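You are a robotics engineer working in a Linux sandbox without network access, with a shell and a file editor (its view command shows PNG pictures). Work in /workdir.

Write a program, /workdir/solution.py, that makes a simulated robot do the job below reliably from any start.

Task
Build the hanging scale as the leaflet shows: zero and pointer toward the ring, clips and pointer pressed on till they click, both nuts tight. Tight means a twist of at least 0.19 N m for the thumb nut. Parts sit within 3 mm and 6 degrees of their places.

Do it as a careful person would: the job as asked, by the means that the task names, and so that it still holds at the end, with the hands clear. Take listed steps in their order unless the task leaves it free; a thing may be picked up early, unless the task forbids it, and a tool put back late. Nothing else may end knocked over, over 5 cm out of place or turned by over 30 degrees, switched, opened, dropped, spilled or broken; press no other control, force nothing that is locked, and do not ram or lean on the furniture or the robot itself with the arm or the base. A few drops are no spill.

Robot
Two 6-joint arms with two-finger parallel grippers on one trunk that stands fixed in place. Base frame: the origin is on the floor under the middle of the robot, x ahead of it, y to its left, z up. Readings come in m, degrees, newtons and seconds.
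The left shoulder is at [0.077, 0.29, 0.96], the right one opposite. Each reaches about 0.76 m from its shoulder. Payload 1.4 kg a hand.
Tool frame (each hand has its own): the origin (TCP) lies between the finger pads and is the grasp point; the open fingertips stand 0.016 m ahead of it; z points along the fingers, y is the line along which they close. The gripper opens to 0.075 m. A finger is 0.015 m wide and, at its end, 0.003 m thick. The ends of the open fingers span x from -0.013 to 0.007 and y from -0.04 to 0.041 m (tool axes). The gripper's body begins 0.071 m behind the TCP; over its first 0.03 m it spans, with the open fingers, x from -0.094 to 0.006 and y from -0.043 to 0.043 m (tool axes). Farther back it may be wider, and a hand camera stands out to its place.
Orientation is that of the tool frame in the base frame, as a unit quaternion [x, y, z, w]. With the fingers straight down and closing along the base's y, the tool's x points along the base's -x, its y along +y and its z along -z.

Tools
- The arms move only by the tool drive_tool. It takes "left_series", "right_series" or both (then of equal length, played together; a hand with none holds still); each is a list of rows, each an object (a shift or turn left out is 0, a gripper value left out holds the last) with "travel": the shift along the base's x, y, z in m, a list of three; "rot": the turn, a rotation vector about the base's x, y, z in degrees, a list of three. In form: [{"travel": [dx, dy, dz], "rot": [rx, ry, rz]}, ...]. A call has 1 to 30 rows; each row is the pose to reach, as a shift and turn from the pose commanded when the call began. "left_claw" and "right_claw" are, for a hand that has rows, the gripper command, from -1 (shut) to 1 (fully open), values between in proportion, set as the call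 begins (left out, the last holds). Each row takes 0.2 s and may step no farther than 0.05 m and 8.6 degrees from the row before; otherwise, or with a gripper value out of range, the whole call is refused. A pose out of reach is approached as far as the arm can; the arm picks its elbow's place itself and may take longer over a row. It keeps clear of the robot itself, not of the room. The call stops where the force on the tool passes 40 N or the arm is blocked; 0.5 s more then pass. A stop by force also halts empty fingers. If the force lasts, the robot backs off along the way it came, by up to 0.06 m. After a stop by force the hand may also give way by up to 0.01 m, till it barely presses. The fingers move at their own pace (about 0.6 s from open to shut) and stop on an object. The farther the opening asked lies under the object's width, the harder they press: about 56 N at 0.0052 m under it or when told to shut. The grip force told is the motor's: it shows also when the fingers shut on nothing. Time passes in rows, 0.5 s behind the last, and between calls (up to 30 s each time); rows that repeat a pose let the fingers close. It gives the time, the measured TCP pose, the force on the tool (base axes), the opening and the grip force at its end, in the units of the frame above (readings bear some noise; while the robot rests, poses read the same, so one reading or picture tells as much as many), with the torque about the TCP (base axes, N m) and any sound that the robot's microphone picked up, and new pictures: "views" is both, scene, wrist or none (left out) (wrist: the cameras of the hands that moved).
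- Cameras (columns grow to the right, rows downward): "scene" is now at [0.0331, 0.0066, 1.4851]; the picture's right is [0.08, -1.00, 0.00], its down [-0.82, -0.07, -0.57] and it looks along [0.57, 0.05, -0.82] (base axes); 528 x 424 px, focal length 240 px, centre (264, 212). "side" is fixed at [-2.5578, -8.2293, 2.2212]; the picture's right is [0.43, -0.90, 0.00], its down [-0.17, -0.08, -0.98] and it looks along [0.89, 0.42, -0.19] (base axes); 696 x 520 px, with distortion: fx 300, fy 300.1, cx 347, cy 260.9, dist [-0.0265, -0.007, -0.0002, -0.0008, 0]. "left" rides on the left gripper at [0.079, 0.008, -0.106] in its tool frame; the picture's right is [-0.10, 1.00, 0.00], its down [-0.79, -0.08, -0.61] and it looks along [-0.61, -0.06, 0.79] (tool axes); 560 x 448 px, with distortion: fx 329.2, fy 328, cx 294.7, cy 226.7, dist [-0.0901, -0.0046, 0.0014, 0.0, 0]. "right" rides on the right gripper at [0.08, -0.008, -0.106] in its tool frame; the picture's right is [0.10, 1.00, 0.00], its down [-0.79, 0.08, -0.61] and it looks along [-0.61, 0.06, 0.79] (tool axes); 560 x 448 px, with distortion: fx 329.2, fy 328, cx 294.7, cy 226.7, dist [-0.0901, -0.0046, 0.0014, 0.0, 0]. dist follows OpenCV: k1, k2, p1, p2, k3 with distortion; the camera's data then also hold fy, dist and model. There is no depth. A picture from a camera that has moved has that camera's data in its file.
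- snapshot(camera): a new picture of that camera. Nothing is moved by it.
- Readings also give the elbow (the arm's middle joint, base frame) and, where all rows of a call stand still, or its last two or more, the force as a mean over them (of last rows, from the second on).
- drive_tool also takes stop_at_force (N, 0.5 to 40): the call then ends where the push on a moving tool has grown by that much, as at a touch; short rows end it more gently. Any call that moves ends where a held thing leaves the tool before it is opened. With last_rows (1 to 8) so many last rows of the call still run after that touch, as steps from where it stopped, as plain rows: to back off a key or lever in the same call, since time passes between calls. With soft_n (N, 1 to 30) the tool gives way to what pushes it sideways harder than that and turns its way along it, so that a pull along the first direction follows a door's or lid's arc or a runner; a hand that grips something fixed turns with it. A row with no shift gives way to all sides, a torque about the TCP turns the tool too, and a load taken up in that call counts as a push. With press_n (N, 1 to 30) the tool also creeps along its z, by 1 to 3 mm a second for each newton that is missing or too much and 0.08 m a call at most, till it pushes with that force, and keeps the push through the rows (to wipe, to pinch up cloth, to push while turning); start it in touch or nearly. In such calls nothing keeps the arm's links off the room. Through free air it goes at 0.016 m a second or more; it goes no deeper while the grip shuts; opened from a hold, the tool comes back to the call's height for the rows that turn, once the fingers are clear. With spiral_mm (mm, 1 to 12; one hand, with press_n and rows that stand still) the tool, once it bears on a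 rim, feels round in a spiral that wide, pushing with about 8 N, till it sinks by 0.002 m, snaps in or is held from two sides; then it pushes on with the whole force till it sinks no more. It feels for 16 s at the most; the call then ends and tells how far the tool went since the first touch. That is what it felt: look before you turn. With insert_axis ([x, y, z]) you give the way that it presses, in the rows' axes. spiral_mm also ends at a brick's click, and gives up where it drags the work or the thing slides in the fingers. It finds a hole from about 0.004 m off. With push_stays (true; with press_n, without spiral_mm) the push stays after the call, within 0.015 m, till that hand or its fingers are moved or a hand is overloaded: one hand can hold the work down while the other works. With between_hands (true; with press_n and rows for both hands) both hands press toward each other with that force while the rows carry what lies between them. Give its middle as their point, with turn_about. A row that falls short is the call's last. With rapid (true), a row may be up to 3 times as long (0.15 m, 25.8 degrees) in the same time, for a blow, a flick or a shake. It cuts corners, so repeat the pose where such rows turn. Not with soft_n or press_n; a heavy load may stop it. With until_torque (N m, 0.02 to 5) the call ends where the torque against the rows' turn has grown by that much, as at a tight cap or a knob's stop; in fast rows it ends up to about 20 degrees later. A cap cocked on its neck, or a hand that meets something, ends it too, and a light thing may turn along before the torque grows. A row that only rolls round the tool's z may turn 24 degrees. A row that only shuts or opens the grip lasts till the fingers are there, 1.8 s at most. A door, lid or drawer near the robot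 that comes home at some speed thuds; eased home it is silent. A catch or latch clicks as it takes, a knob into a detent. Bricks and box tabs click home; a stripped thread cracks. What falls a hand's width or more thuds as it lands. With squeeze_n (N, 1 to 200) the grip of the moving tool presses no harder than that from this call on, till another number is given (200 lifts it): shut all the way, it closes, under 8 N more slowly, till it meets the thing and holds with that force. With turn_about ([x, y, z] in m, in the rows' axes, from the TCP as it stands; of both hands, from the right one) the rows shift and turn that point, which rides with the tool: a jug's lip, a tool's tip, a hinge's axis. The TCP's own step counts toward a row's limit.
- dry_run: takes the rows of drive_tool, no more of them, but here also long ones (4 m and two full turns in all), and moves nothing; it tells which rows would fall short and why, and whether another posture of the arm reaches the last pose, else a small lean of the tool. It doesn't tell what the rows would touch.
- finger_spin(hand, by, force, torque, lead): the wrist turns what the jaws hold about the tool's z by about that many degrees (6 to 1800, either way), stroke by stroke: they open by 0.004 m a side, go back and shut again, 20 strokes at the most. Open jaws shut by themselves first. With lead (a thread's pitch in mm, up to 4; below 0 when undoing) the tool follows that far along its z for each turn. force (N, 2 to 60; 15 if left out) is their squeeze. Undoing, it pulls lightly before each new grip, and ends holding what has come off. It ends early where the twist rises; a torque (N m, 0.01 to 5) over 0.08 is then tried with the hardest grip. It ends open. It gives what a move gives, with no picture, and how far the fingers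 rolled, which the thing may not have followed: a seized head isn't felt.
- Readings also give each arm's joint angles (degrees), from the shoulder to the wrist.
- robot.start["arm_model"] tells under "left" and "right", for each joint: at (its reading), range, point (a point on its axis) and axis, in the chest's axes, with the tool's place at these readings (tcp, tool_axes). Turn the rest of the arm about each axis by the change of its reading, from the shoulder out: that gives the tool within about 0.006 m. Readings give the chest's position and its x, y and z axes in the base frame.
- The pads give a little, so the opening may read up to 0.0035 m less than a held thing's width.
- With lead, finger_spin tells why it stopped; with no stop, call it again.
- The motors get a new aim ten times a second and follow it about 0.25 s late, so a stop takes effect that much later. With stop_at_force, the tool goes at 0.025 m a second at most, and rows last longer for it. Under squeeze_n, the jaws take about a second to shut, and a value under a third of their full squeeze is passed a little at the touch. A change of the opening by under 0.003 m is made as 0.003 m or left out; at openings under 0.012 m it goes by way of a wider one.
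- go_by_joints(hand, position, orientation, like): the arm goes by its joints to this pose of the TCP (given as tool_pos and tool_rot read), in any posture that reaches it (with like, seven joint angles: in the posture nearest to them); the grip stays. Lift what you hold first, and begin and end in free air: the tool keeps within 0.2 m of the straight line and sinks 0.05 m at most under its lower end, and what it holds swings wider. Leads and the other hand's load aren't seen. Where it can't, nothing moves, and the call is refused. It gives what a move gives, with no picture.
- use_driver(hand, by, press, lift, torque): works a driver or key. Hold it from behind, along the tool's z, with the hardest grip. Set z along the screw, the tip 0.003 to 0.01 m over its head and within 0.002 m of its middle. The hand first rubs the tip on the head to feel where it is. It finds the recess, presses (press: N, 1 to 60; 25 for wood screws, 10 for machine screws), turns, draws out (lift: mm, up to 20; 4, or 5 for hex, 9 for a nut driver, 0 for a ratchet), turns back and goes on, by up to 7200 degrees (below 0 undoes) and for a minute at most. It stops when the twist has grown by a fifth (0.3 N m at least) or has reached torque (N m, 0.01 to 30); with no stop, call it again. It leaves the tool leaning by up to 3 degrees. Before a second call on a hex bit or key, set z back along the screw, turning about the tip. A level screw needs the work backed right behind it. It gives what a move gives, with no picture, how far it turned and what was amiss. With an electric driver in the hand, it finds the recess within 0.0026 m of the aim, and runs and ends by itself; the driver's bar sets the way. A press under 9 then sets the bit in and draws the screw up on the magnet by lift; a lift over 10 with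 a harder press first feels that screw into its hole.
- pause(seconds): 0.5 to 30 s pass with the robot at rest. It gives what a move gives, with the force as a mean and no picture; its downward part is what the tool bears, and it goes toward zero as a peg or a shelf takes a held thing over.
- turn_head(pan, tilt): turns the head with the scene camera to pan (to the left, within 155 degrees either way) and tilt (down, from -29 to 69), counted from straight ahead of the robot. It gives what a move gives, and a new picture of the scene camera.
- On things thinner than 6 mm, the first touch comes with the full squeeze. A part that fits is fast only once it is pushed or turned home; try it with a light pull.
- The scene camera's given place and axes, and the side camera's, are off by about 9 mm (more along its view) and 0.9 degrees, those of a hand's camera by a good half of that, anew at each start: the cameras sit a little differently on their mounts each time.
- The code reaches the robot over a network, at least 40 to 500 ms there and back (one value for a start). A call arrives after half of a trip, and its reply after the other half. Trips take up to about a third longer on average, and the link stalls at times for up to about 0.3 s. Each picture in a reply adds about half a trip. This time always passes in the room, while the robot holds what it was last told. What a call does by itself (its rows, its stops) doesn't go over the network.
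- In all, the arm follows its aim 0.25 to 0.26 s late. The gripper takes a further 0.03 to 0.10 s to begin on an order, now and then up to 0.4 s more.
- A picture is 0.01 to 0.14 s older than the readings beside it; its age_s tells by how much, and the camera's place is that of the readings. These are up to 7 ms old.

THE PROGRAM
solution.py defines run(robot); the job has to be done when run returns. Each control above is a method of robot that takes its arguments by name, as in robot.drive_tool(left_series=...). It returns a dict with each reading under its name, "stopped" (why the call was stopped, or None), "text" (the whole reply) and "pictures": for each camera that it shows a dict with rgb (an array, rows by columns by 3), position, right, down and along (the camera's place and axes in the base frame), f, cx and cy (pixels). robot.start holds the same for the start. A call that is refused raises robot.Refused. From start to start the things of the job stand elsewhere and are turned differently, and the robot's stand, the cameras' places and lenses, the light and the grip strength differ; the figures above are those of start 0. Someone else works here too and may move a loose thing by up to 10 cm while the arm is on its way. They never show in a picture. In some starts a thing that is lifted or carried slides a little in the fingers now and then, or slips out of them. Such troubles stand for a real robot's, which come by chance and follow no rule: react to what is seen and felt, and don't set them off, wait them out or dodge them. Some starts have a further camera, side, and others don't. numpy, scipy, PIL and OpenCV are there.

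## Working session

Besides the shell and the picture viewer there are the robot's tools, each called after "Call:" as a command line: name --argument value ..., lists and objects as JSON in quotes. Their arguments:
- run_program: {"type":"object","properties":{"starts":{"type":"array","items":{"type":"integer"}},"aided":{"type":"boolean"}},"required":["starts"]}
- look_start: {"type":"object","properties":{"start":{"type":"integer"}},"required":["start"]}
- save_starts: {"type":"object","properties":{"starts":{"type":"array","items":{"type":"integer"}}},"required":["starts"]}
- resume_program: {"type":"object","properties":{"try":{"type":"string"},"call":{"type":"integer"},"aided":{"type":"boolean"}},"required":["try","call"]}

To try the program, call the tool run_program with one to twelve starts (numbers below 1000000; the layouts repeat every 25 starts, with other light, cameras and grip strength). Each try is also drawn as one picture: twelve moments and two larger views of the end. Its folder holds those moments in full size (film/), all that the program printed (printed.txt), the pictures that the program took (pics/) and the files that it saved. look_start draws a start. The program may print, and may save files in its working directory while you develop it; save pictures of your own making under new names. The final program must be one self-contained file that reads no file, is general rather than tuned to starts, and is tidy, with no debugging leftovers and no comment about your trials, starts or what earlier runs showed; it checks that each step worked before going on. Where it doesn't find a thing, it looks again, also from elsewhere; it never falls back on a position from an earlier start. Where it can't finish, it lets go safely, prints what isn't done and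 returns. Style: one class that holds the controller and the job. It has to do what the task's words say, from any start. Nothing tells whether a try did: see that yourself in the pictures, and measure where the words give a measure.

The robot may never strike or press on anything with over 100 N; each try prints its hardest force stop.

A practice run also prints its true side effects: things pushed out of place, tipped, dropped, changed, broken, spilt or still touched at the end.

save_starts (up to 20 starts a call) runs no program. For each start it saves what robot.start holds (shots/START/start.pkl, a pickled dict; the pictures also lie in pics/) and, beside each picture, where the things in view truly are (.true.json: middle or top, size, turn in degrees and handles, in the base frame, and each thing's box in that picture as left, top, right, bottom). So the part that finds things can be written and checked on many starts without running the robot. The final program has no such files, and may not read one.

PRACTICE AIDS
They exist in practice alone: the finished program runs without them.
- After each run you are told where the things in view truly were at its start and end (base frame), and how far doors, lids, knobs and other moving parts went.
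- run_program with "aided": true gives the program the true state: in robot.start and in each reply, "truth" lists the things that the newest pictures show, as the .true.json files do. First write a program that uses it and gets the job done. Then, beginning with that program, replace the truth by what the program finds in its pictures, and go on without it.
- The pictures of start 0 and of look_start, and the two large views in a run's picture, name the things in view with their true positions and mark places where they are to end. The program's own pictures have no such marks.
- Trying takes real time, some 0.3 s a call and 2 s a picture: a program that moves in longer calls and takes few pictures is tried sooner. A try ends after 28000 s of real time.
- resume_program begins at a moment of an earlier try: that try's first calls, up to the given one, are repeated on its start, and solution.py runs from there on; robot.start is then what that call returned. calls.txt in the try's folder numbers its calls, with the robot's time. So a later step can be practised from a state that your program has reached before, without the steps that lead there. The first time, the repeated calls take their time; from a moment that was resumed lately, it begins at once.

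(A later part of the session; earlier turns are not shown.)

```bash
cd /workdir; cat lg.py | head -30; for s in 101 102 103 104 105 106; do echo "== $s"; tail -n 3 runs/039_start$s/printed.txt | cut -c1-300; grep -c . runs/039_start$s/log.txt; grep -n "ERR\|FINAL" runs/039_start$s/log.txt | cut -c1-250 | head -14; done
```

```text
# lg.py RUN [from-regex [to-regex]] [-v]: compact log. Without -v: no 'see' lines. With -v: best 'see' per shot and kind
import sys,glob,re
v='-v' in sys.argv; a=[x for x in sys.argv[1:] if x[0]!='-']
for d in sorted(glob.glob(f'/workdir/runs/{a[0]}*')):
    L=open(d+'/log.txt').read().split('\n'); print('==',d.split('/')[-1])
    if len(a)>1:
        i=[n for n,l in enumerate(L) if re.search(a[1],l)]; L=L[i[0]:] if i else []
    if len(a)>2:
        i=[n for n,l in enumerate(L) if n and re.search(a[2],l)]; L=L[:i[0]+1] if i else L
    out=[]
    for l in L:
        if l.startswith('> route') or l.startswith('< fit_part') or l.startswith('    ') or l.startswith('  File') and 'in f' in l[-5:]: continue
        l=re.sub(r' +',' ',l).replace('[ ','[').replace('. ',' ').replace('.]',']')
        m=re.match(r' see (#\d+) \w (.*?) ([01]\.\d+) ',l)
        if m:
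            if not v: continue
            p=re.match(r' see (#\d+) \w (.*?) ([01]\.\d+) ',out[-1]) if out else None
            if p and p.groups()[:2]==m.groups()[:2]:
                if float(m[3])>float(p[3]): out[-1]=l+'*'
                continue
        if out and l.startswith('<route') and l[:30] in [o[:30] for o in out[-2:]]: continue
        if l.startswith(' offset') and '-a' not in sys.argv and out and out[-1].startswith(' offset') and not (len(out)>1 and out[-2].startswith(' call')): out.pop()
        out.append(l)
    t=''
    for l in out: t+=(';' if l.startswith(' ') and not v or l.startswith('< ') else '\n')+l[:260]
    print(t.replace('drive_tool ','').replace('{\'press_n\': ','{'))
== 101
318 views, clock 1839 calls 921 cpu 111 MB 337
822
823:FINAL hook bar [-0.7 -0.9 -0.5  0.   0. ] | hanger [-0.1 -0.8  0.   0.   0. ] | spring [-0.5 -1.1  0.5  0.   0. ] | spring [-0.5 -1.2  0.5  0.   0. ] | pinion [-0.5  0.9  0.   0.   2. ] | bridge [0. 0. 0. 0. 0.] | clip n/a | clip n/a | dial [-0.5
== 102
ERR Mishap('the arm met something on its way, or lost its load')
251 views, clock 1480 calls 848 cpu 86 MB 238
991
== 103
83 views, clock 573 calls 215 cpu 24 MB 264
52
52:FINAL hook bar [202.6 187.4 -22.5   7.    0. ] | hanger [ 300.1 -176.6  -22.   117.     0. ] | spring [ -79.  -162.   -24.5    8.     0. ] | spring [-147.  -162.   -24.5    8.     0. ] | pinion [-195. -105.  -14.    0.    0.] | bridge [-339. -124.
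== 104
287 views, clock 1522 calls 896 cpu 107 MB 219
1116
1117:FINAL hook bar [ 0.2 -0.3 -0.5  2.   0. ] | hanger [-0.6 -0.3  0.   0.   0. ] | spring [-1.   0.5  0.5  1.   0. ] | spring [-1.1  0.9  0.5  1.   0. ] | pinion [0. 0. 0. 0. 0.] | bridge [0.2 1.  0.  0.  0. ] | clip n/a | clip n/a | dial [ 0.2  1.
== 105
393 views, clock 2185 calls 1264 cpu 116 MB 259
1295
1296:FINAL hook bar [-0.4 -0.7 -0.5 -1.   0. ] | hanger [-0.6  0.9  0.  -2.   0. ] | spring [-0.6  0.6  0.5  0.   0. ] | spring [-0.8 -2.2  0.5  0.   0. ] | pinion [ 0.  0.  0. -0.  0.] | bridge [-1.   0.3  0.   0.   0. ] | clip n/a | clip n/a | dial
== 106
173 views, clock 788 calls 549 cpu 62 MB 220
783
784:FINAL hook bar [-0.5 -0.7 -0.5  0.   0. ] | hanger [ 0.5 -0.7  0.  -1.   0. ] | spring [-0.3  1.9  0.5  0.   0. ] | spring [ 0.8 -0.1  0.5  0.   0. ] | pinion [0. 0. 0. 0. 0.] | bridge [1.4 0.2 0.  0.  0. ] | clip [0.6 0.9 0.  0.  0. ] | clip [-1
```

```bash
cd /workdir && cat src/p8.py
```

```text
    # ------------------------------------------------------------ fitting the parts

    def fitted(self, kind, index):
        """The part that sits in a seat; None if there is none."""
        return next((t for t in self.all(kind) if t['seat'] is not None and length(gap(t['seat'], SEATS[kind][index])[:2]) < 0.02), None)

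    def check_case(self, view, spin=2):
        found = self.see(view, self.case, (3, 2, 0.5, spin), 8)
        if found['share'] < 0.55:
            found = max(found, self.see(view, self.case, (6, 3, 1, 2 * spin), 25), key=lambda found: found['share'])
        if found['share'] > 0.35:
            self.case['T'] = found['T']
        return found['share'] > 0.35

    def offset(self, thing, seat, aside=False):
        """How a held part lies off its seat, by a picture that shows both. Unless it is aside, the cover hides the case's ears."""
        view = self.look(thing['hand'])
        if not self.check_hold(thing, view):
            raise Mishap(f"the {thing['kind']} has slipped")
        if not self.check_case(view, 0.02 if thing['kind'] == 'cover' and not aside else 2):
            raise Mishap('the case has moved')
        x = gap(self.case['T'] @ seat, self.pose(thing))
        if length(x[3:]) > ASKEW:
            raise Mishap(f"the {thing['kind']} is held the wrong way")
        return x

    def aim(self, thing, seat, height, close):
        """Brings a held part to a height over its seat."""
        hand, size = thing['hand'], np.abs(POINTS[thing['kind']][:, :2]).max()
        for _ in range(5):
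            x = np.r_[height * UP, 0, 0, 0] - self.offset(thing, seat)
            straight = length(x[3:5]) < 1.2 * DEG and abs(x[5]) * size < 1.5 * close
            if straight and length(x[:2]) < close and abs(x[2]) < 2 * MM:
                break
            goal = frame(x[:3]) @ self.tool(hand) if straight else raised(self.case['T'] @ seat, height) @ inv(thing['hold'])
            self.settle(hand, goal, 0.7 * close, 3)

    def gauge(self, thing, seat):
        """Touches the cover's rim with a held nut, to learn just how high the nut is."""
        rim = frame((-0.026 * np.sign(seat[0, 3]), 0, RIM - seat[2, 3])) @ seat
        self.travel(thing['hand'], raised(self.case['T'] @ rim, 0.02) @ inv(thing['hold']))
        self.aim(thing, rim, 0.014, 1.5 * MM)
        self.press(thing['hand'], 3, 0.02)
        self.reckon(thing, self.pose(thing)[2, 3] - self.offset(thing, rim)[2])
        self.lift(thing['hand'], 0.008)

    def insert(self, thing, seat):
        """Lowers a held part onto its seat. Where it bears on a pin's top instead, it is aimed anew or felt into place."""
        hand, kind = thing['hand'], thing['kind']
        gates = np.array(GATES[kind]) * MM - seat[2, 3]
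        top, gate = max(gates[0] + 0.012, 0.072 - seat[2, 3]), gates[0]
        for attempt, nudge in enumerate(NUDGES):
            if kind == 'cover':
                self.travel(hand, raised(self.case['T'] @ frame((0, 0.035 * (-1) ** attempt, 0)) @ seat, top) @ inv(thing['hold']))
                self.offset(thing, seat, True)
            elif not attempt:
                self.travel(hand, raised(self.case['T'] @ seat, top) @ inv(thing['hold']))
                self.aim(thing, seat, top, 1.5 * MM)
            self.settle(hand, raised(self.case['T'] @ seat, gate + 4 * MM) @ inv(thing['hold']), MM, 2)
            self.aim(thing, seat @ nudge, gate + 4 * MM, 0.6 * MM)
            self.press(hand, 4, gate + 4 * MM)
            x = self.offset(thing, seat)
            if attempt % 2 and kind != 'nut' and x[2] > min(0.5 * gates[-1], 6 * MM) and length(x[:2]) < 4 * MM:
                self.press(hand, 7, 0, spiral_mm=3)
                x = self.offset(thing, seat)
            if length(x[:2]) > 4 * MM:
                gate = gates[0]
            elif x[2] < 0.5 * gates[-1]:
                return
            else:
                gate = gates[np.abs(gates - x[2]).argmin()]
                self.reckon(thing, self.pose(thing)[2, 3] + np.clip(gate - x[2], -3 * MM, 3 * MM) * (kind not in ('cover', 'nut')))
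            self.lift(hand, gate + 4 * MM - x[2])
        raise Mishap(f'the {kind} does not go on')

    def snap(self, thing):
        """Presses a part home till it is heard to click."""
        for force in (10, 18, 26, 26):
            if 'snap' in self.heard or 'click' in self.heard:
                break
            self.bear(thing['hand'], [self.tool(thing['hand'])] * 4, thing['hold'][:3, 3], -force * UP)
        if 'snap' not in self.heard and 'click' not in self.heard:
            raise Mishap(f"the {thing['kind']} does not click")

    def tighten(self, index):
        """Runs a nut down its stud stroke by stroke till it is snug, then slowly turns it tight."""
        nut, seat, snug, tight = self.fitted('nut', index), SEATS['nut'][index], False, False
        cost = self.spinning(index, self.case['T'][None])[0]
        if np.isinf(cost.min()):
            raise RuntimeError('a nut is out of reach')
        k, span, first = np.unravel_index(cost.argmin(), cost.shape)
        hand, poses = HANDS[k], seat @ np.roll(SPINS, -first, 0)[:STROKES[span] + 1]
        self.make_way(hand)
        self.travel(hand, raised(self.case['T'] @ poses[0], 0.03), 0.038)
        for stroke in range(120):
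            if (snug or stroke % 2 == 0) and not self.check_case(self.look(hand)):
                break
            if not stroke:
                self.settle(hand, raised(self.case['T'] @ poses[0], 0.018), MM, 2)
            self.settle(hand, self.case['T'] @ poses[0], MM, 2)
            self.grip(hand, 0)
            if self.opening(hand) < 0.02:
                break
            path = seat @ turn('z', -np.arange(1.5, 16, 1.5)) @ inv(seat) @ poses[0] if snug else poses[1:]
            resisted = not self.drive(hand, self.case['T'] @ path, until_torque=TIGHT if snug else SNUG)
            turned = -gap(self.case['T'] @ poses[0], self.tool(hand))[5]
            nut['seat'] = raised(seat, max(nut['seat'][2, 3] - seat[2, 3] - PITCH * turned / (2 * np.pi), -THREAD))
            if snug and (resisted or self.now[hand + '_wrist_torque'][2] > TIGHT):
                tight = True
                break
            back = poses[round(turned / (7.5 * DEG))::-1]
            self.drive(hand, [self.tool(hand)] * 2 + list(self.case['T'] @ back), 0.036)
            snug = resisted
        seat = raised(seat, -THREAD) if tight else nut['seat']
        nut.update(hand=hand, hold=inv(self.tool(hand)) @ self.pose(nut), seat=None)
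        self.release(nut, seat, tight)
        if not tight:
            raise Mishap('a nut is not tight')

    def seat_of(self, kind, index):
        """Where a part is to go in the case. A spring goes by the pins of the two bars as they truly lie."""
        seat = SEATS[kind][index]
        if kind == 'spring':
            a, b = [carry(self.all(bar)[0]['seat'], (seat[0, 3], 0, 0)) for bar in ('hook bar', 'hanger')]
            seat = frame((*(a + b)[:2] / 2, seat[2, 3])) @ turn('z', np.degrees(np.arctan2(a[0] - b[0], b[1] - a[1])))
        return seat

    def release(self, thing, seat, fast=False):
        """Lets a part go and looks, from several sides if need be, whether it sits in its place. Gives its heading's error.

        A part that was felt or heard to be fast counts as in place in any case."""
        hand, kind = thing['hand'], thing['kind']
        self.let_go(thing)
        thing['T'] = self.case['T'] @ seat
        for again in range(4):
            view = self.glance(middle(kind, thing['T']), close_range(kind)) if again else self.look(hand)
            if view and self.check_case(view):
                found = self.see(view, thing, (1.5, 0.3, 0.05, 2 if kind != 'cover' else 0.3), 6, self.case['T'] @ seat)
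                x = gap(self.case['T'] @ seat, found['T'])
                if found['share'] > 0.5 and length(x[:2]) < 2.4 * MM and (found['headed'] or kind != 'dial'):
                    thing['seat'], self.views = inv(self.case['T']) @ found['T'], []
                    return x[5] / DEG
        if fast:
            thing['seat'], self.views = seat, []
            return 0
        self.seek(thing)
        raise Mishap(f'the {kind} is not in its place')

    def straighten(self, thing, hand, grasp, seat):
        """Takes hold of a part on its pin again and turns it true."""
        kind = thing['kind']
        G, width = self.grasps[kind]['tool'][grasp], self.grasps[kind]['width'][grasp]
        self.make_way(hand)
        self.travel(hand, raised(self.pose(thing) @ G, 0.03), width + 8 * MM)
        for height in (0.016, 0.012):
            self.check_case(self.look(hand))
            self.settle(hand, raised(self.pose(thing) @ G, height), 0.7 * MM, 3)
        self.lower(hand, self.pose(thing) @ G, 0)
        self.grip(hand, 0)
        thing.update(hand=hand, hold=inv(self.tool(hand)) @ self.pose(thing), seat=None, share=0.8)
        for _ in range(2):
            error, axis = self.offset(thing, seat)[5] / DEG, frame(self.pose(thing)[:3, 3])
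            self.settle(hand, axis @ turn('z', -error) @ inv(axis) @ self.tool(hand), 0.6 * MM, 2)

    def fit_part(self, kind, index):
        if np.isinf(self.seating(kind, index, self.case['T'][None]).min()):
            self.move_case([(kind, index)])
        final = self.seating(kind, index, self.case['T'][None])[0]
        thing = min((t for t in self.loose() if t['kind'] == kind), key=lambda t: self.route(t, final.min(0))[0])
        self.fetch(thing, final.min(0))
        hand, grasp, self.heard = thing['hand'], thing['grasp'], ''
        seat = alike(kind, self.seat_of(kind, index))[final[:, HANDS.index(hand), grasp].argmin()]
        if kind == 'nut':
            self.gauge(thing, seat)
        self.insert(thing, seat)
        if kind in CLICKING:
            self.snap(thing)
        error = self.release(thing, seat, kind in CLICKING)
        for _ in range(3):
            if abs(error) > SKEW.get(kind, 180):
                self.straighten(thing, hand, grasp, seat)
                error = self.release(thing, seat, kind in CLICKING)
        if kind in SKEW and abs(error) > 5:
            raise RuntimeError(f'the {kind} does not sit straight')

    # ------------------------------------------------------------ the job

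    def do_step(self, kind, index):
        if not self.fitted(kind, index):
            self.fit_part(kind, index)
        if kind == 'nut':
            self.tighten(index)

    def empty_hands(self):
        """Puts down what the hands hold. What has fallen out of them is looked for."""
        for thing in [t for t in self.things if t['hand']]:
            hand, kind = thing['hand'], thing['kind']
            self.lift(hand, 0.02)
            if self.opening(hand) < 0.7 * MM:
                T = self.pose(thing)
                thing.update(T=raised(T, self.ground([thing])[cells(T[:2, 3])] - T[2, 3]), hand=None)
                self.seek(thing)
            elif kind == 'case':
                self.put(thing, self.site)
            else:
                k, grasp = HANDS.index(hand), thing['grasp']
                goals, costs = min(self.stopovers(kind, self.terrain()), key=lambda stop: stop[1][:, k, grasp].min())
                self.put(thing, goals[costs[:, k, grasp].argmin()])
                self.shun(thing, grasp)

    def persist(self, step, *arguments):
        """Does a step; after a mishap, gets things back in order and tries again."""
        for attempt in range(6):
            try:
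                if attempt:
                    self.empty_hands()
                    self.seek_case()
                return step(*arguments)
            except Mishap as mishap:
                print(f'Trying again: {mishap}.')
        raise RuntimeError('a step failed again and again')

    def build(self):
        left = list(ORDER)
        try:
            self.survey()
            self.persist(self.move_case, ORDER)
            while left:
                self.persist(self.do_step, *left[0])
                left.pop(0)
            print('The scale is built.')
        except (RuntimeError, Mishap, self.robot.Refused) as trouble:
            print(f'Stopped, as {trouble}. Not fitted:', ', '.join(kind for kind, _ in left))
        for step in (self.empty_hands, lambda: self.park('left'), lambda: self.park('right')):
            try:
                step()
            except (RuntimeError, Mishap, self.robot.Refused) as trouble:
                print(f'While clearing the hands, {trouble}.')
```

```bash
cd /workdir && for s in 101 102 103 104 105 106; do echo "== $s"; grep "Trying\|Stopped\|While" runs/039_start$s/printed.txt runs/039_start$s/log.txt | cut -d: -f2- | cut -c1-200 | uniq -c; done; cat src/dbg.py | sed -n 1,124p | grep -n "def \|print\|log(" | cut -c1-170 | head -50
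```

```text
== 101
      1 Trying again: the cover has slipped.
      1 Stopped, as no cover found. Not fitted: cover, nut, nut
== 102
      1 Trying again: the case has moved.
      2 Trying again: the hanger does not go on.
      3 Trying again: the arm met something on its way, or lost its load.
      1 Stopped, as a step failed again and again. Not fitted: hanger, spring, spring, pinion, bridge, clip, clip, dial, pointer, cover, nut, nut
      2 While clearing the hands, the arm met something on its way, or lost its load.
== 103
      1 Stopped, as no board found. Not fitted: hook bar, hanger, spring, spring, pinion, bridge, clip, clip, dial, pointer, cover, nut, nut
== 104
      2 Trying again: the hanger has slipped.
      1 Trying again: the arm met something on its way, or lost its load.
      1 Trying again: the hanger has slipped.
      1 Trying again: the arm met something on its way, or lost its load.
      1 Stopped, as the cover could not be picked up. Not fitted: cover, nut, nut
== 105
      2 Trying again: the pointer does not go on.
      1 Trying again: the pointer does not click.
      1 Stopped, as no cover found. Not fitted: cover, nut, nut
== 106
      1 Trying again: the case has moved.
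      1 Trying again: the hanger has slipped.
      1 Stopped, as the clip is out of reach. Not fitted: clip, dial, pointer, cover, nut, nut
3:np.set_printoptions(precision=1, suppress=True, linewidth=220)
5:def log(*a): print(*a, file=LOG, flush=True)
8:def true_pose(t): return frame(t['centre'])@turn('z',t['yaw'])@frame(-np.array(MID[NAMES[t['name']]])*MM)
9:def mmdeg(x): return x*np.r_[[1e3]*3,[1/DEG]*3]
10:def brief(T): return '%s h%.1f t%.1f'%(T[:3,3]*1e3,heading(T),np.degrees(np.arccos(np.clip(T[2,2],-1,1))))
12:    def __init__(c,robot,n): c.robot,c.n,c.start,c.last,c.Refused=robot,n,robot.start,None,robot.Refused
13:    def __getattr__(c,name):
14:        def f(**k):
19:    def __init__(s,robot,resume=None):
31:    def checkpoint(s,name):
35:        pickle.dump(dict(state=st,n=s.robot.n),open('ck_%d.pkl'%s.robot.n,'wb')); log('CHECKPOINT',name,s.robot.n,'t=%.0f'%s.now['clock'])
36:    def look(s,hand):
41:    def see(s,view,thing,*a,**k):
44:            log('  see #%d'%view['n'],(view['hand'] or 'h')[0],thing['kind'],round(f['share'],2),f['count'],mmdeg(gap(s.pose(thing),f['T'])))
47:    def call(s,name,**k):
49:        if r['stopped']: log('  STOP',s.robot.n,name,r['stopped'])
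52:            log('  call',s.robot.n,name,{a:b for a,b in k.items() if 'series' not in a and a!='insert_axis'},h[0],s.tool(h)[:3,3]*1e3,'F',np.array(r[h+'_ft_force']),'w
53:        elif s.extra(r): log('  note',s.robot.n,s.extra(r))
55:    def extra(s,r):
58:    def rel(s,kind,seat=None):
66:    def add(s,kind,T):
67:        if T is not None: log('add',kind,brief(T@frame(MIDDLE[kind])),'#%d'%s.robot.n)
69:    def face_case(s,v): r=super().face_case(v); log('votes',r)
70:    def save(s): pickle.dump(s.shots,open('shots.pkl','wb'))
71:    def mem(s): import resource; return resource.getrusage(0).ru_maxrss//1024
72:say=print
73:def print(*a,**k): log(*a) if 'file' not in k else say(*a,**k)
74:def run(robot):
77:    except Exception as e: log(traceback.format_exc()); say('ERR',repr(e)[:200])
79:def traced(name,show):
80:    def f(s,*a,**k):
81:        log('>',name,*show(s,*a,**k),'[call %d]'%s.robot.n); s.tag=name; t=time.process_time()
83:        if name=='route': log('<route %.1f'%r[0],r[1],r[2],'tilt %.0f'%slant(r[3]@s.grasps[a[0]['kind']]['tool'][r[2]],UP),'from',brief(r[3]),'to',None if r[4] is None
84:        elif name=='work_spot': log('<spot',brief(r))
85:        elif name=='lower': log('<left %.1f'%(r*1e3),'Fz',s.now[a[0]+'_ft_force'][2])
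86:        elif name=='grip': log('<w %.1f'%(1e3*s.opening(a[0])))
87:        elif name in('take','fit_part','insert'): log('<',name,r)
92:def quiet(name,show):
93:    def f(s,*a,**k):
94:        r=getattr(ScaleBuilder,name)(s,*a,**k); log('  '+name,show(s,r,*a)); return r
101:def _settle(s,hand,goal,*a,**k):
103:    if s.tag=='insert' and s.loud: log('  settle',s.robot.n-n,mmdeg(gap(goal,s.tool(hand)))[:3]@s.case['T'][:3,:3])
106:def _release(s,thing,seat,*a):
108:    finally: log('RELEASE',thing['kind'],'#%d'%s.robot.n,'est',None if thing['seat'] is None else mmdeg(gap(seat,thing['seat']))[[0,1,5]],'true',s.rel(thing['kind'],s
111:def _persist(s,step,*a):
113:    except Exception: log(traceback.format_exc()); raise
116:def _survey(s): ScaleBuilder.survey(s); s.checkpoint('survey')
119:def _bear(s,hand,path,point,force):
120:    ScaleBuilder.bear(s,hand,path,point,force); log('  bear',s.robot.n,force,'moved',mmdeg(gap(path[-1],s.tool(hand))),'F',np.array(s.now[hand+'_ft_force']),s.heard[-
122:def final(s):
```

```bash
cd /workdir && python lg.py 039_start103 | cut -c1-400 | tail -30; cat runs/039_start103/printed.txt | tail -5
```

```text
== 039_start103
; call 5 turn_head {'pan': 0, 'tilt': 50} r [230 -428.4 958.3] F [0.1 -0.4 0.8] w 74.9 0.1 
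add case [638.2 -4.5 790.2] h90.0 t0.0 #6
votes [372 995]
Stopped, as no board found Not fitted: hook bar, hanger, spring, spring, pinion, bridge, clip, clip, dial, pointer, cover, nut, nut
> empty_hands [call 211]
FINAL hook bar [202.6 187.4 -22.5 7 0 ] | hanger [300.1 -176.6 -22 117 0 ] | spring [-79 -162 -24.5 8 0 ] | spring [-147 -162 -24.5 8 0 ] | pinion [-195 -105 -14 0 0] | bridge [-339 -124 -26 15 5] | clip [-130 -178 -38 0 0] | clip [-246 -178 -38 0 0] | dial [3

83 views, clock 573 calls 215 cpu 24 MB 264
```

```bash
cd /workdir && cat src/p5.py; cat runs/039_start103/log.txt | cut -c1-150 | head -50
```

```text
    # ------------------------------------------------------------ searching the bench

    def on_bench(self, point, margin):
        inward = cv2.pointPolygonTest(self.edge, (float(point[0]), float(point[1])), True)
        return inward > margin and not self.tall[cells(point[:2])]

    def chart(self, view):
        """Notes what a view shows of the bench: its top, its edge, the leaflet on it, and what has been in sight."""
        p = carry(inv(self.camera(view)), np.c_[CHART.reshape(-1, 2), np.full(CHART[..., 0].size, self.bench)])
        shown = inside(view, p) & (length(p) < (0.65 if view['hand'] else 2))
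        if self.scenery(view):
            shown[shown] = ~np.isin(cast(self.scenery(view), unit(p[shown]))[2], [MATERIALS.index('hand'), MATERIALS.index('blue')])
        shown, uv = cv2.erode(shown.reshape(CHART.shape[:2]).astype(np.uint8), disc(1)), project(view, p).reshape(CHART.shape)
        for material, count in self.counts.items():
            count += shown * sample(coloured(view, material).astype(np.float32), uv)
        self.unseen &= ~((shown > 0) & (length(p) < 0.5).reshape(shown.shape))
        green, brown, pale = self.counts.values()
        top = cv2.morphologyEx(np.uint8(green > 0.5 + 2 * (brown + pale)), cv2.MORPH_OPEN, disc(2))
        if top.any():
            self.edge = cv2.convexHull(np.float32(CHART[top > 0]))
            self.top = cv2.fillConvexPoly(0 * top, cv2.convexHull(cv2.findNonZero(top)), 1) > 0
        tall, white = 0 * top, cv2.morphologyEx(np.uint8(self.top & (pale > 0.5 + green)), cv2.MORPH_CLOSE, disc(2))
        for patch in cv2.findContours(cv2.morphologyEx(white, cv2.MORPH_OPEN, disc(4)), cv2.RETR_EXTERNAL, cv2.CHAIN_APPROX_SIMPLE)[0]:
            if cv2.contourArea(cv2.convexHull(patch)) * (4 * CELL) ** 2 > 0.03:
                cv2.fillConvexPoly(tall, cv2.convexHull(patch), 1)
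        self.tall = cv2.resize(tall, MAP_SIZE[::-1], interpolation=cv2.INTER_NEAREST) > 0

    def signs(self, view, material, without):
        """+1 where a view shows a material, -1 where it doesn't, 0 where the fingers or known things of that colour are."""
        mask = coloured(view, material)
        signs, scene = np.where(mask, 1, -1).astype(np.float32), self.scenery(view, without)
        if scene:
            pixels = np.stack(np.meshgrid(np.arange(1.5, mask.shape[1], 4), np.arange(1.5, mask.shape[0], 4)), -1)
            _, _, met, body = cast(scene, rays_at(view, pixels))
            like = [MATERIALS.index(m) for m in ([*GREYS, 'glass'] if material in GREYS else [material]) + ['hand']]
            known = (np.isin(met, like) & (body >= 0)).reshape(pixels.shape[:2]).astype(np.uint8)
            signs[cv2.resize(cv2.dilate(known, disc(1)), mask.shape[::-1], interpolation=cv2.INTER_NEAREST) > 0] = 0
        return signs

    def spot(self, view, kind, ground, without=()):
        """Likely parts of a kind in a view, best first: a score and possible poses. ground: the heights they may lie on."""
        signs = self.signs(view, MATERIALS[SHAPES[kind][0]['material']], without)
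        blobs = cv2.morphologyEx((signs > 0).astype(np.uint8), cv2.MORPH_OPEN, disc(1))
        _, _, boxes, centres = cv2.connectedComponentsWithStats(blobs)
        C, poses, found = self.camera(view), rests(kind, 15 if kind in ROUND else 90 if kind == 'dial' else 7.5), []
        to_camera, feet = inv(C), FLESH[kind] if kind == 'bridge' else (POINTS[kind] + MIDDLE[kind]) / 2

        def laid(i, pixel, floor):
            ray = C[:3, :3] @ rays_at(view, pixel)[0]
            point = C[:3, 3] + ray * (floor + middle(kind, poses[i])[2] - C[2, 3]) / min(ray[2], -0.05)
            return frame((*point[:2], floor)) @ poses[i]

        def support(i, pixel, floor):
            for _ in range(2):
                floor = np.percentile(ground[cells(carry(laid(i, pixel, floor), feet)[:, :2])], 95 if kind == 'bridge' else 70)
            return floor

        for (x, y, w, h, area), centre in zip(boxes[1:], centres[1:]):
            if area < 30:
                continue
            hollow = kind == 'cover'  # a ring's match overshoots while its distance is wrong, so it gets shorter steps
            centre = np.array([x + w / 2, y + h / 2]) if hollow else centre
            floor = support(0, centre, self.bench)
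            place = middle(kind, laid(0, centre, floor))
            if view['hand'] and length(place - C[:3, 3]) > 0.6 or not self.on_bench(place, -0.012) or self.reaches(place[:2]).min() > 0.88:
                continue
            if not 0.4 < area / max((stencil(view, kind, to_camera @ laid(0, centre, floor))[0] > 0).sum(), 1) < 4:
                continue
            tried, size = [(0, centre, i) for i in range(len(poses))], max(w, h)
            for part, keep in [(5, 24), (8, 12), (8, 12), (12, 8), (20, 4)] if hollow else [(3, 12 if size > 100 else 6), (8, 4), (20, 4)]:
                matches = [match(view, signs, kind, to_camera @ laid(i, pixel, floor), size // part + 4) for _, pixel, i in tried]
                tried = [(score, at + 0.45 * hollow * (pixel - at), i) for (score, at), (_, pixel, i) in zip(matches, tried)]
                tried.sort(key=lambda t: -t[0])
                tried = [t for n, t in enumerate(tried) if n < keep or kind in ROUND and t[2] < 2]
            if tried[0][0] > 0.4:
                near = [t for t in tried if t[0] > tried[0][0] - 0.2] if kind in ROUND else tried[:1]
                found.append((tried[0][0], [laid(i, pixel, support(i, pixel, floor)) for _, pixel, i in near]))
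        return sorted(found, key=lambda f: -f[0])

    def ground(self, without=()):
        """The heights of what loose parts may lie on."""
        return self.terrain(self.loose() + [self.case] * (self.site is None) + list(without), 0)

    def confirm(self, view, thing, poses, ground):
        """The best fit of a part that lies about in one of these poses, flat on the bench or on something else."""
        kind, fits = thing['kind'], []
        for T in poses:
            heights = ground[cells(carry(T, MIDDLE[kind] + 1.3 * (POINTS[kind] - MIDDLE[kind]))[:, :2])]
            fits.append(self.see(view, thing, (4, 2, 1.5, 5) if np.ptp(heights) < MM else (5, 5, 12, 8), 6, T))
        found = max(fits, key=lambda found: found['count'] * (2 - 1 / max(found['share'], 0.1)) + 5 * (found['T'][2, 2] > 0.9))
        return found if found['headed'] or kind not in HEADINGS else dict(found, share=0)

    def detect(self, kind, view):
        """Adds the missing parts of a kind that a view shows clearly. Gives the places that are worth a closer look."""
        ground, hints = self.ground(), []
        for score, poses in self.spot(view, kind, ground):
            place = middle(kind, poses[0])
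            near = length(place - self.camera(view)[:3, 3]) < close_range(kind) + (0.06 if kind in ROUND else 0.1)
            if score > 0.62 and near and len(self.all(kind)) < KIT[kind] and not self.known(kind, place, 0.014):
                found = self.confirm(view, dict(kind=kind), poses, ground)
                if found['share'] > 0.5 and score + found['share'] > 1.4:
                    self.add(kind, found['T'])
            hints.append((score, place))
        return hints

    def known(self, kind, point, radius):
        return any(length(point - middle(kind, self.pose(t))) < radius for t in self.all(kind))

    def glance(self, point, distance):
        """A view of a point on the bench by the nearer hand, from a new side; None if it is out of sight."""
        hand = min(HANDS, key=lambda hand: length(point - self.root[hand]))
        before = [view for view in self.views if length(view.get('target', 9) - point) < 0.05]
        view = self.look_at(hand, point, distance, before, 5)
        self.unseen &= length(CHART - point[:2]) > 0.04
        if view:
            self.views.append(dict(view, target=point))
            self.chart(self.views[-1])
            return self.views[-1]

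    def blind_spot(self):
        """The middle of the largest patch of the bench in reach that hasn't been in sight, and how large it is (0 to 1)."""
        reach = np.min([length(CHART - self.root[hand][:2]) for hand in HANDS], 0) < 0.77
        blind = self.unseen & self.top & reach & ~self.tall[cells(CHART)]
        amount = cv2.GaussianBlur(np.float32(blind), (0, 0), 11) * cv2.erode(np.uint8(blind), disc(1))
        return np.r_[CHART.reshape(-1, 2)[amount.argmax()], self.bench], amount.max()

    def find(self, kind):
        """Looks about till all parts of a kind are known: first where something like them showed, then where nothing has."""
        views, hints, tried, rounds = list(self.views), [], [], 0
        while len(self.all(kind)) < KIT[kind]:
            hints = [(score, p) for score, p in hints if not self.known(kind, p, 0.03)
                     and sum(length(p - q) < 0.03 for q in tried) < 1 + (score > 0.7) + rounds]
            (score, hint), (point, amount) = max(hints, key=lambda h: h[0], default=(0, None)), self.blind_spot()
            if score > 0.8 or not views and hints and (score > 0.55 or amount < 0.1):
                views.append(self.glance(hint, close_range(kind)))
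                tried.append(hint)
            elif not views and amount > 0.01:
                views.append(self.glance(point, 0.27))
            elif not views and rounds < 2:
                rounds, self.unseen[:] = rounds + 1, True
            elif not views:
                raise RuntimeError(f'no {kind} found')
            view = views.pop() if views else None
            hints += self.detect(kind, view) if view else []

    def find_case(self):
        """Finds the case in its cradle roughly, with the head's camera or else with a hand's."""
        ground = np.full(MAP_SIZE, self.bench + CRADLE)
        for pan, tilt, y in ((0, 50, None), (0, 42, None), (0, 0, 0.1), (0, 0, -0.1), (25, 48, None), (-25, 48, None), (0, 0, 0.3)):
            if y is None:
                self.call('turn_head', pan=pan, tilt=tilt)
                view = self.look(None)
                self.chart(view)
            else:
                view = self.glance(np.array([0.58, y, self.bench]), 0.38)
            found = self.spot(view, 'case', ground) if view else []
            if found and found[0][0] > 0.6:
                self.add('case', found[0][1][0])
                self.add('cradle', None)['seat'] = frame(-CRADLE * UP)
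                return
        raise RuntimeError('no case found')

    def measure_arm(self, hand, count):
        """Looks at the case from several postures of an arm and calibrates by them."""
        views = []
        for distance in (0.3, 0.22, 0.34, 0.25) * 3:
            view = self.look_at(hand, carry(self.case['T'], (0, 0, 0.03)), distance, views, 4)
            if view is None:
                continue
            views.append(view)
            found = self.see(view, self.case, (8, 8, 2, 2), 25)
            for spin in (0, 7, -7, 0) if sum(s['hand'] == hand for s in self.sightings) < 2 else ():
                again = self.see(view, self.case, (25, 25, 6, 8), 60, found['T'] @ turn('z', spin))
                found = max(found, again, key=lambda found: found['share'])
            if found['share'] > 0.55 and found['count'] > 200:
                self.note_case(view, found)
                self.calibrate()
                count -= 1
            if count == 0:
                break
        return views

    def face_case(self, views):
        """Tells the ring's side of the case from the hook's by its two pins, which stand at unlike distances."""
        votes = np.zeros(2)
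        for view in views:
            seen = self.see(view, self.case, (3, 3, 1, 1), 6)['seen']
            for k, T in enumerate(seen @ turn('z', [0, 180])):
                rest = [(SHAPES['case'][:4] + SHAPES['case'][6:], T)] + self.scenery(view, [self.case])
                votes[k] += fit(view, SHAPES['case'][4:6], T, doubt(T, 0.3, 0.3, 0.1, 0.1), rest, (2,), spacing=1.0)['count']
        if votes[1] > votes[0]:
            self.marks[-1]['place'][2] += np.pi
            for sighting in self.sightings:
                sighting['seen'] = sighting['seen'] @ turn('z', 180)
            self.calibrate()
        return votes

    def note_bare(self):
        """Notes where nothing but the job's things is on the bench."""
        ours = cv2.dilate(np.uint8(self.terrain()[cells(CHART)] > self.bench + MM), disc(4))
        self.bare = cv2.morphologyEx(ours | (self.counts['bench'] > 0.5) | ~self.top, cv2.MORPH_CLOSE, disc(2)) > 0

    def survey(self):
        """Measures the cameras and the arms, and finds every part."""
        for hand in HANDS:
            for lift in (0, 0.03, -0.03, 0.06):
                self.park(hand, lift)
                if self.find_fingers(self.look(hand)):
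                    break
            else:
                raise RuntimeError(f'the {hand} fingers were not made out')
        self.find_case()
        self.mark_case(CRADLE)
        for hand in HANDS:
            self.views += self.measure_arm(hand, 7)
        if min(sum(s['hand'] == hand for s in self.sightings) for hand in HANDS) < 3:
            raise RuntimeError('the case was not made out')
        self.face_case(self.views)
        self.home = self.case['T']
        self.all('cradle')[0].update(T=raised(self.home, -CRADLE), seat=None)
        for view in self.views:
            self.chart(view)
        while self.blind_spot()[1] > 0.45:
            self.glance(self.blind_spot()[0], 0.36)
        for kind in KIT:
            self.find(kind)
            if kind == 'pinion':
                board = self.all('board')[0]
                board['T'] = board['T'] @ turn('z', 180 * ((inv(board['T']) @ self.all(kind)[0]['T'])[0, 3] < 0))
        self.views = []
        self.note_bare()
  call 5 turn_head {'pan': 0, 'tilt': 50} r [ 230.  -428.4  958.3] F [ 0.1 -0.4  0.8] w 74.9 0.1 
add case [638.2  -4.5 790.2] h90.0 t0.0 #6
  see #8 l case 0.73 785 [-7.4 -1.1  4.1  1.  -1.9 -1.8]
  see #8 l case 0.73 786 [-7.4 -1.1  4.1  1.  -1.9 -1.8]
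  see #8 l case 0.48 518 [-7.4 -1.1  4.1  1.  -1.9  3.6]
  see #8 l case 0.44 491 [-7.4 -1.1  4.1  1.1 -1.8 -7.4]
  see #8 l case 0.74 794 [-7.4 -1.1  4.1  1.  -1.9 -1.8]
  see #10 l case 0.63 800 [-1.8  0.2 -1.1 -0.3  0.2  0.1]
  see #10 l case 0.62 791 [-1.8  0.2 -1.1 -0.3  0.2  0.1]
  see #10 l case 0.57 735 [-1.8  0.2 -1.1 -0.2  0.2  1.1]
  see #10 l case 0.4 526 [-1.7  0.2 -1.2 -0.3  0.1 -5.5]
  see #10 l case 0.62 791 [-1.8  0.2 -1.1 -0.3  0.2  0.1]
  see #12 l case 0.65 769 [ 0.3 -0.3  1.   0.3 -0.1 -0.6]
  see #14 l case 0.68 863 [ 0.2  2.  -1.  -0.2  0.2  0.2]
  see #16 l case 0.59 674 [ 0.3 -0.6  0.9  0.1  0.2  0.3]
  see #18 l case 0.53 641 [ 0.3 -1.7  0.5  0.1 -0.2 -0.1]
  see #20 l case 0.62 717 [ 0.2  0.6 -0.3 -0.1 -0.1  0.1]
  see #22 l case 0.6 741 [0.8 1.8 0.9 0.1 0.3 0. ]
  see #25 r case 0.76 825 [ 5.3  4.3  7.9  0.1 -1.7 -0.8]
  see #25 r case 0.76 827 [ 5.3  4.3  7.9  0.1 -1.7 -0.8]
  see #25 r case 0.43 463 [ 5.4  4.4  7.9  0.  -1.7  5.5]
  see #25 r case 0.45 505 [ 5.3  4.4  7.9  0.2 -1.7 -5.3]
  see #25 r case 0.76 826 [ 5.3  4.3  7.9  0.1 -1.7 -0.8]
  see #27 r case 0.68 856 [-0.3  5.8  3.3  1.1 -0.6  0.3]
  see #27 r case 0.67 856 [-0.4  5.8  3.3  1.1 -0.6  0.3]
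  see #27 r case 0.45 565 [-0.2  5.8  3.2  1.  -0.6  8.1]
  see #27 r case 0.45 607 [-0.1  5.7  3.2  1.  -0.6 -3.7]
  see #27 r case 0.67 856 [-0.4  5.8  3.3  1.1 -0.6  0.3]
  see #29 r case 0.66 761 [ 2.  -0.3  1.8  0.2 -0.3 -0. ]
  see #31 r case 0.71 913 [ 0.6 -0.8  0.   0.2  0.   0.1]
  see #33 r case 0.65 688 [-0.3 -0.4 -1.  -0.  -0.5  0.2]
  see #35 r case 0.64 737 [-0.2  0.2  1.1  0.1  0.1 -0.6]
  see #37 r case 0.61 736 [-0.6  0.3 -0.8 -0.  -0.   0.1]
  see #8 l case 0.73 783 [-0.1 -0.7 -0.   0.1  0.1 -0.1]
  see #10 l case 0.63 798 [-0.4 -0.6  0.1 -0.2 -0.2  0.1]
  see #12 l case 0.63 758 [-0.3 -0.5 -0.1  0.2 -0.1 -0.6]
  see #14 l case 0.68 867 [ 0.2  1.1 -0.9 -0.2  0.1  0. ]
  see #16 l case 0.58 670 [-0.1 -0.7  0.8 -0.   0.1  0.1]
  see #18 l case 0.46 552 [-0.2 -1.1  0.2 -0.5 -0.3 -0.4]
  see #20 l case 0.61 712 [ 0.1  0.2 -0.6 -0.1  0.   0. ]
  see #22 l case 0.61 745 [ 0.6  1.4  0.7  0.   0.2 -0. ]
  see #25 r case 0.76 825 [-0.1 -0.4 -0.5 -0.1  0.1  0.1]
  see #27 r case 0.67 852 [-1.1  1.9  0.8  0.1  0.3 -0. ]
  see #29 r case 0.66 760 [ 0.9 -0.1  0.4  0.1  0.1 -0.1]
  see #31 r case 0.7 905 [ 0.5 -0.6  0.1  0.2  0.1  0.1]
  see #33 r case 0.65 686 [-0.3 -0.2 -0.5  0.1 -0.3  0.2]
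  see #35 r case 0.64 733 [-0.1  0.2  0.8  0.1  0.1 -0.4]
  see #37 r case 0.61 727 [-0.4  0.2 -0.5  0.  -0.   0.1]
votes [372. 995.]
Stopped, as no board found. Not fitted: hook bar, hanger, spring, spring, pinion, bridge, clip, clip, dial, pointer, cover, nut, nut
```

```bash
cd /workdir && cat dt.py; cat ov.py; sed -n 19,46p src/dbg.py; sed -n 135,203p src/p2.py
```

```text
# dt.py RUN ck kind shots..: run spot/confirm on stored shots
import sys
exec(open('/workdir/ov.py').read().split("if __name__")[0])
def state(run,ck):
    d=pickle.load(open(glob.glob(f'/workdir/runs/{run}*/ck_{ck}.pkl')[0],'rb')); s=blank(); s.__dict__.update(d['state']); s.now=d['state']['now']; return s
if __name__=='__main__':
  run,ck,kind=sys.argv[1:4]; s=state(run,ck); ims=[]
  for n in map(int,sys.argv[4:]):
    v=shot(run,n); s.things=[dict(kind=k,T=P,hand=None,seat=None) for k,P,h,se in v['poses'] if k!=kind]; s.camera=lambda v:v['camera']; g=s.ground()
    tr=[true_pose(t) for t in v['truth'] or [] if NAMES.get(t['name'])==kind]; out=[]; items=[]
    for score,poses in s.spot(v,kind,g)[:2]:
        f=s.confirm(v,dict(kind=kind),poses,g); x=min((mmdeg(gap(T,f['T'])) for T in tr),key=length,default=np.zeros(6)); x[5]=(x[5]+90)%180-90
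        out.append('%.2f/%.2f %s'%(score,f['share'],x)); items.append((kind,f['T']))
    print(n,out); im=draw(s,v,items,size=400,centre=(280,224),half=280); 
    sg=cv2.resize(np.uint8(127+127*s.signs(v,MATERIALS[SHAPES[kind][0]['material']],())),(140,112))[::-1,::-1]; im[:112,:140]=sg[...,None]; ims.append(im)
  sheet(ims,min(4,len(ims)))
# ov.py RUN cols size n[:kind[:half]] ...  -> v/a.png : pictures of a run with the fitted (yellow) and other (magenta..) outlines
import sys
exec(open('/workdir/off.py').read())
def shot(run,n):
    d=glob.glob(f'/workdir/runs/{run}*')[0]; S=pickle.load(open(d+'/shots.pkl','rb')); m=[x for x in S if x['n']==n][0]
    fs=sorted(glob.glob(d+'/pics/*.png')); fs=[f for f in fs if not os.path.basename(f).startswith('000')]
    fs.sort(key=lambda f:int(os.path.basename(f).split('_')[0])); cand=[f for f in fs if int(os.path.basename(f).split('_')[0])==n]
    fs=[f for f in fs]; f=fs[len(fs)-len(S)+[x['n'] for x in S].index(n)] if len(fs)>=len(S) else fs[[x['n'] for x in S].index(n)]
    j=json.load(open(f[:-4]+'.json')); j['rgb']=cv2.imread(f)[...,::-1]; v=make_view(j); v.update(m); v['fingers']=finger_solids(m['hand'],m['opening']); return v
if __name__=='__main__':
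    run,cols,size=sys.argv[1],int(sys.argv[2]),int(sys.argv[3]); ims=[]
    for a in sys.argv[4:]:
        a=a.split(':'); v=shot(run,int(a[0])); s=blank(); s.mount={v['hand']:v['mount']}
        best={}
        for k,T,sh in v['fits']:
            if sh>=best.get(k,(0,0))[1]-1e-9: best[k]=(T,sh)
        items=[(k,T) for k,(T,sh) in best.items()]
        if len(a)>1 and a[1]: items=[i for i in items if i[0]==a[1]]+[i for i in items if i[0]!=a[1]] if a[1]!='-' else []
        if 'case' in best and items:
            C=[T for k,T,h,se in v['poses'] if k=='case'][0]; items+=[(k,best['case'][0]@inv(C)@T) for k,T,h,se in v['poses'] if se]
        if len(a)>2: im=draw(s,v,items,size=size,centre=(float(a[3]),float(a[4])) if len(a)>3 else project(v,carry(inv(v['mount']),TIP)),half=int(a[2]),gamma=1.6)
        else: im=draw(s,v,items,size=size,centre=(280,224),half=280,gamma=1.6)
        cv2.putText(im,a[0],(4,14),0,.5,(0,255,255)); ims.append(im)
    sheet(ims,cols)
    def __init__(s,robot,resume=None):
        s.shots=[]; s.t0=time.process_time()
        if resume:
            d=pickle.load(open(resume,'rb')); s.__dict__.update(d['state']); s.robot=Counter(robot,d['n'])
            if 'v2' not in d['state']:
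                s.bench+=.0011; s.case['T']=raised(s.case['T'],.0011)
                for t in s.things:
                    if t['seat'] is not None: t['seat']=raised(t['seat'],-.0011)
            s.v2=1; s.heard=''
            for t in s.things: t.setdefault('drawn',[])
            s.grasps,s.seats,s.views={kind: make_grasps(kind) for kind in PINCHES},{},[]
        else: super().__init__(Counter(robot,0)); s.v2=1
    def checkpoint(s,name):
        if not s.keep: return
        st={k:v for k,v in s.__dict__.items() if k not in('robot','grasps','seats','views','shots','t0','verbose','keep','route','fetch')}
        st['now']={k:v for k,v in s.now.items() if k!='pictures'}; st['counts']={k:v.astype(np.float32) for k,v in st['counts'].items()}
        pickle.dump(dict(state=st,n=s.robot.n),open('ck_%d.pkl'%s.robot.n,'wb')); log('CHECKPOINT',name,s.robot.n,'t=%.0f'%s.now['clock'])
    def look(s,hand):
        v=super().look(hand); v['n']=s.robot.n; tr=s.robot.last.get('truth')
        s.shots.append(dict(n=v['n'],hand=hand,opening=hand and s.opening(hand),truth=tr,tag=s.tag,camera=s.camera(v),mount=hand and s.mount[hand],reading=v.get('reading'),
                            poses=[(t['kind'],s.pose(t),t['hand'],t['seat'] is not None) for t in s.things],fits=[]))
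        return v
    def see(s,view,thing,*a,**k):
        f=super().see(view,thing,*a,**k)
        if 'T' in thing:
            log('  see #%d'%view['n'],(view['hand'] or 'h')[0],thing['kind'],round(f['share'],2),f['count'],mmdeg(gap(s.pose(thing),f['T'])))
            if s.shots and s.shots[-1]['n']==view['n']: s.shots[-1]['fits'].append((thing['kind'],f['T'],f['share']))
        return f
HUES = {'bench': (0, 0), 'blue': (-0.19, 0.59), 'grey': (0.33, 0.22), 'wood': (0.68, -0.15), 'brass': (0.72, -0.9), 'red': (1.4, 0.1)}
GREYS = {'black': (-9, 0.1), 'steel': (-9, 0.9), 'zinc': (0.1, 9), 'paper': (0.2, 9)}  # brightness beside the bench's


def coloured(view, material):
    """The pixels of a view that may be of a material. Colours are judged against the green of the bench."""
    if 'hue' not in view:
        L = np.log(cv2.GaussianBlur(view['rgb'].astype(np.float32), (0, 0), 0.8) + 6)
        green = L[(L[..., 1] - L[..., 0] > 0.17) & (L[..., 1] - L[..., 2] > 0.03)]
        L -= np.median(green, 0) if len(green) > 2000 else np.median(L) + np.array([0.1, 0.45, 0.25])
        chroma, light = L[..., ::2] - L[..., 1:2], L.mean(2)
        apart = np.array([length(chroma - np.float32(h)) for h in HUES.values()])
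        apart[0] = 2 * apart[0] + (light < -0.9)
        view.update(hue=np.uint8(apart.argmin(0)), light=np.int8(30 * light.clip(-4, 4)))
    low, high = 30 * np.array(GREYS.get(material, (-9, 9)))
    return (view['hue'] == list(HUES).index('grey' if material in GREYS else material)) & (view['light'] > low) & (view['light'] < high)


def stencil(view, kind, T):
    """A part's outline, to score a picture by: positive on its main colour, negative just around. Also its corner's pixel."""
    blocks = [(b, 1 + (s['material'] != SHAPES[kind][0]['material'])) for s in SHAPES[kind] for b in s['blocks']]
    uv = project(view, carry(T, POINTS[kind])).clip(-200, 800)
    corner = uv.min(0).astype(int) - 8
    mask, outlines = np.zeros((uv.max(0) - corner).astype(int)[::-1] + 9, np.uint8), np.int32(np.rint((uv - corner) * 8))
    for (block, value), end in zip(blocks, np.cumsum([len(b) for b, _ in blocks])):
        cv2.fillConvexPoly(mask, cv2.convexHull(outlines[end - len(block):end]), value, shift=3)
    main, around = mask == 1, (cv2.dilate(mask, disc(6)) > 0) & (cv2.dilate(mask, disc(1)) == 0)
    return np.float32(main / max(main.sum(), 1) - around / around.sum()) / 2, corner


def match(view, signs, kind, T, reach):
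    """How well a part's outline matches the signs (+1: its colour, -1: another) within reach px; and the pixel of its middle."""
    weights, corner = stencil(view, kind, T)
    size = np.array(weights.shape[::-1]) + 2 * reach
    window = cv2.warpAffine(signs, np.c_[np.eye(2), reach - corner], tuple(size), flags=cv2.INTER_NEAREST)
    _, score, _, at = cv2.minMaxLoc(cv2.matchTemplate(window, weights, cv2.TM_CCORR))
    return score, project(view, carry(T, MIDDLE[kind])) + at - reach


def find_zero(view, T):
    """A dial's pose with its y axis on the red zero mark; None if that doesn't show."""
    a = np.radians(np.arange(360))
    p = carry(T, np.stack([np.c_[-r * np.sin(a), r * np.cos(a), 0 * a + 0.002] for r in (0.067, 0.069, 0.071)]))
    rgb = np.log(sample(view['rgb'], project(view, p)) + 6.0)
    red = np.where(inside(view, p), 2 * rgb[..., 0] - rgb[..., 1] - rgb[..., 2], 0).min(0)
    red = sum(np.roll(red, k) for k in range(-2, 3)) / 5
    return T @ turn('z', red.argmax()) if red.max() > max(np.percentile(red, 90), 0) + 0.5 else None


def find_ears(view, T):
    """A cover's pose with its x axis on the ears; None if neither shows."""
    points = np.array([(k * x, j * y, 8) for k in (1, -1) for j in (1, -1) for x in (94, 100, 112, 116) for y in (7, 10, 16, 19)]) * MM
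    poses = T @ turn('z', np.arange(-90, 90, 0.5))
    p = np.array([carry(pose, points) for pose in poses])
    blue = sample(np.float32(coloured(view, 'blue')), project(view, p)) - 0.5
    score = (blue * inside(view, p)) @ np.sign(0.013 - np.abs(points[:, 1]))
    return poses[cv2.GaussianBlur(score, (0, 0), 3).argmax()] if score.max() > 7 else None


def find_mouth(view, T):
    """A clip's pose, turned over if the end that shows has a hole and should not, or the other way round."""
    facing, a = T[:3, 2] @ unit(T[:3, 3]), np.radians(np.arange(0, 360, 20))
    rings = np.stack([np.c_[r * np.cos(a), r * np.sin(a), 0 * a + 11.8 * (facing < 0)] for r in (1.2, 5.2)]) * MM
    inner, outer = np.median(sample(view['rgb'], project(view, carry(T, rings))).mean(2), 1) + 3
    agrees = inner < 0.8 * outer if facing > 0 else inner > 0.65 * outer
    return T if agrees or abs(facing) < 0.4 else T @ frame(2 * MIDDLE['clip']) @ turn('x', 180)


HEADINGS = {'dial': find_zero, 'cover': find_ears, 'clip': find_mouth}
```

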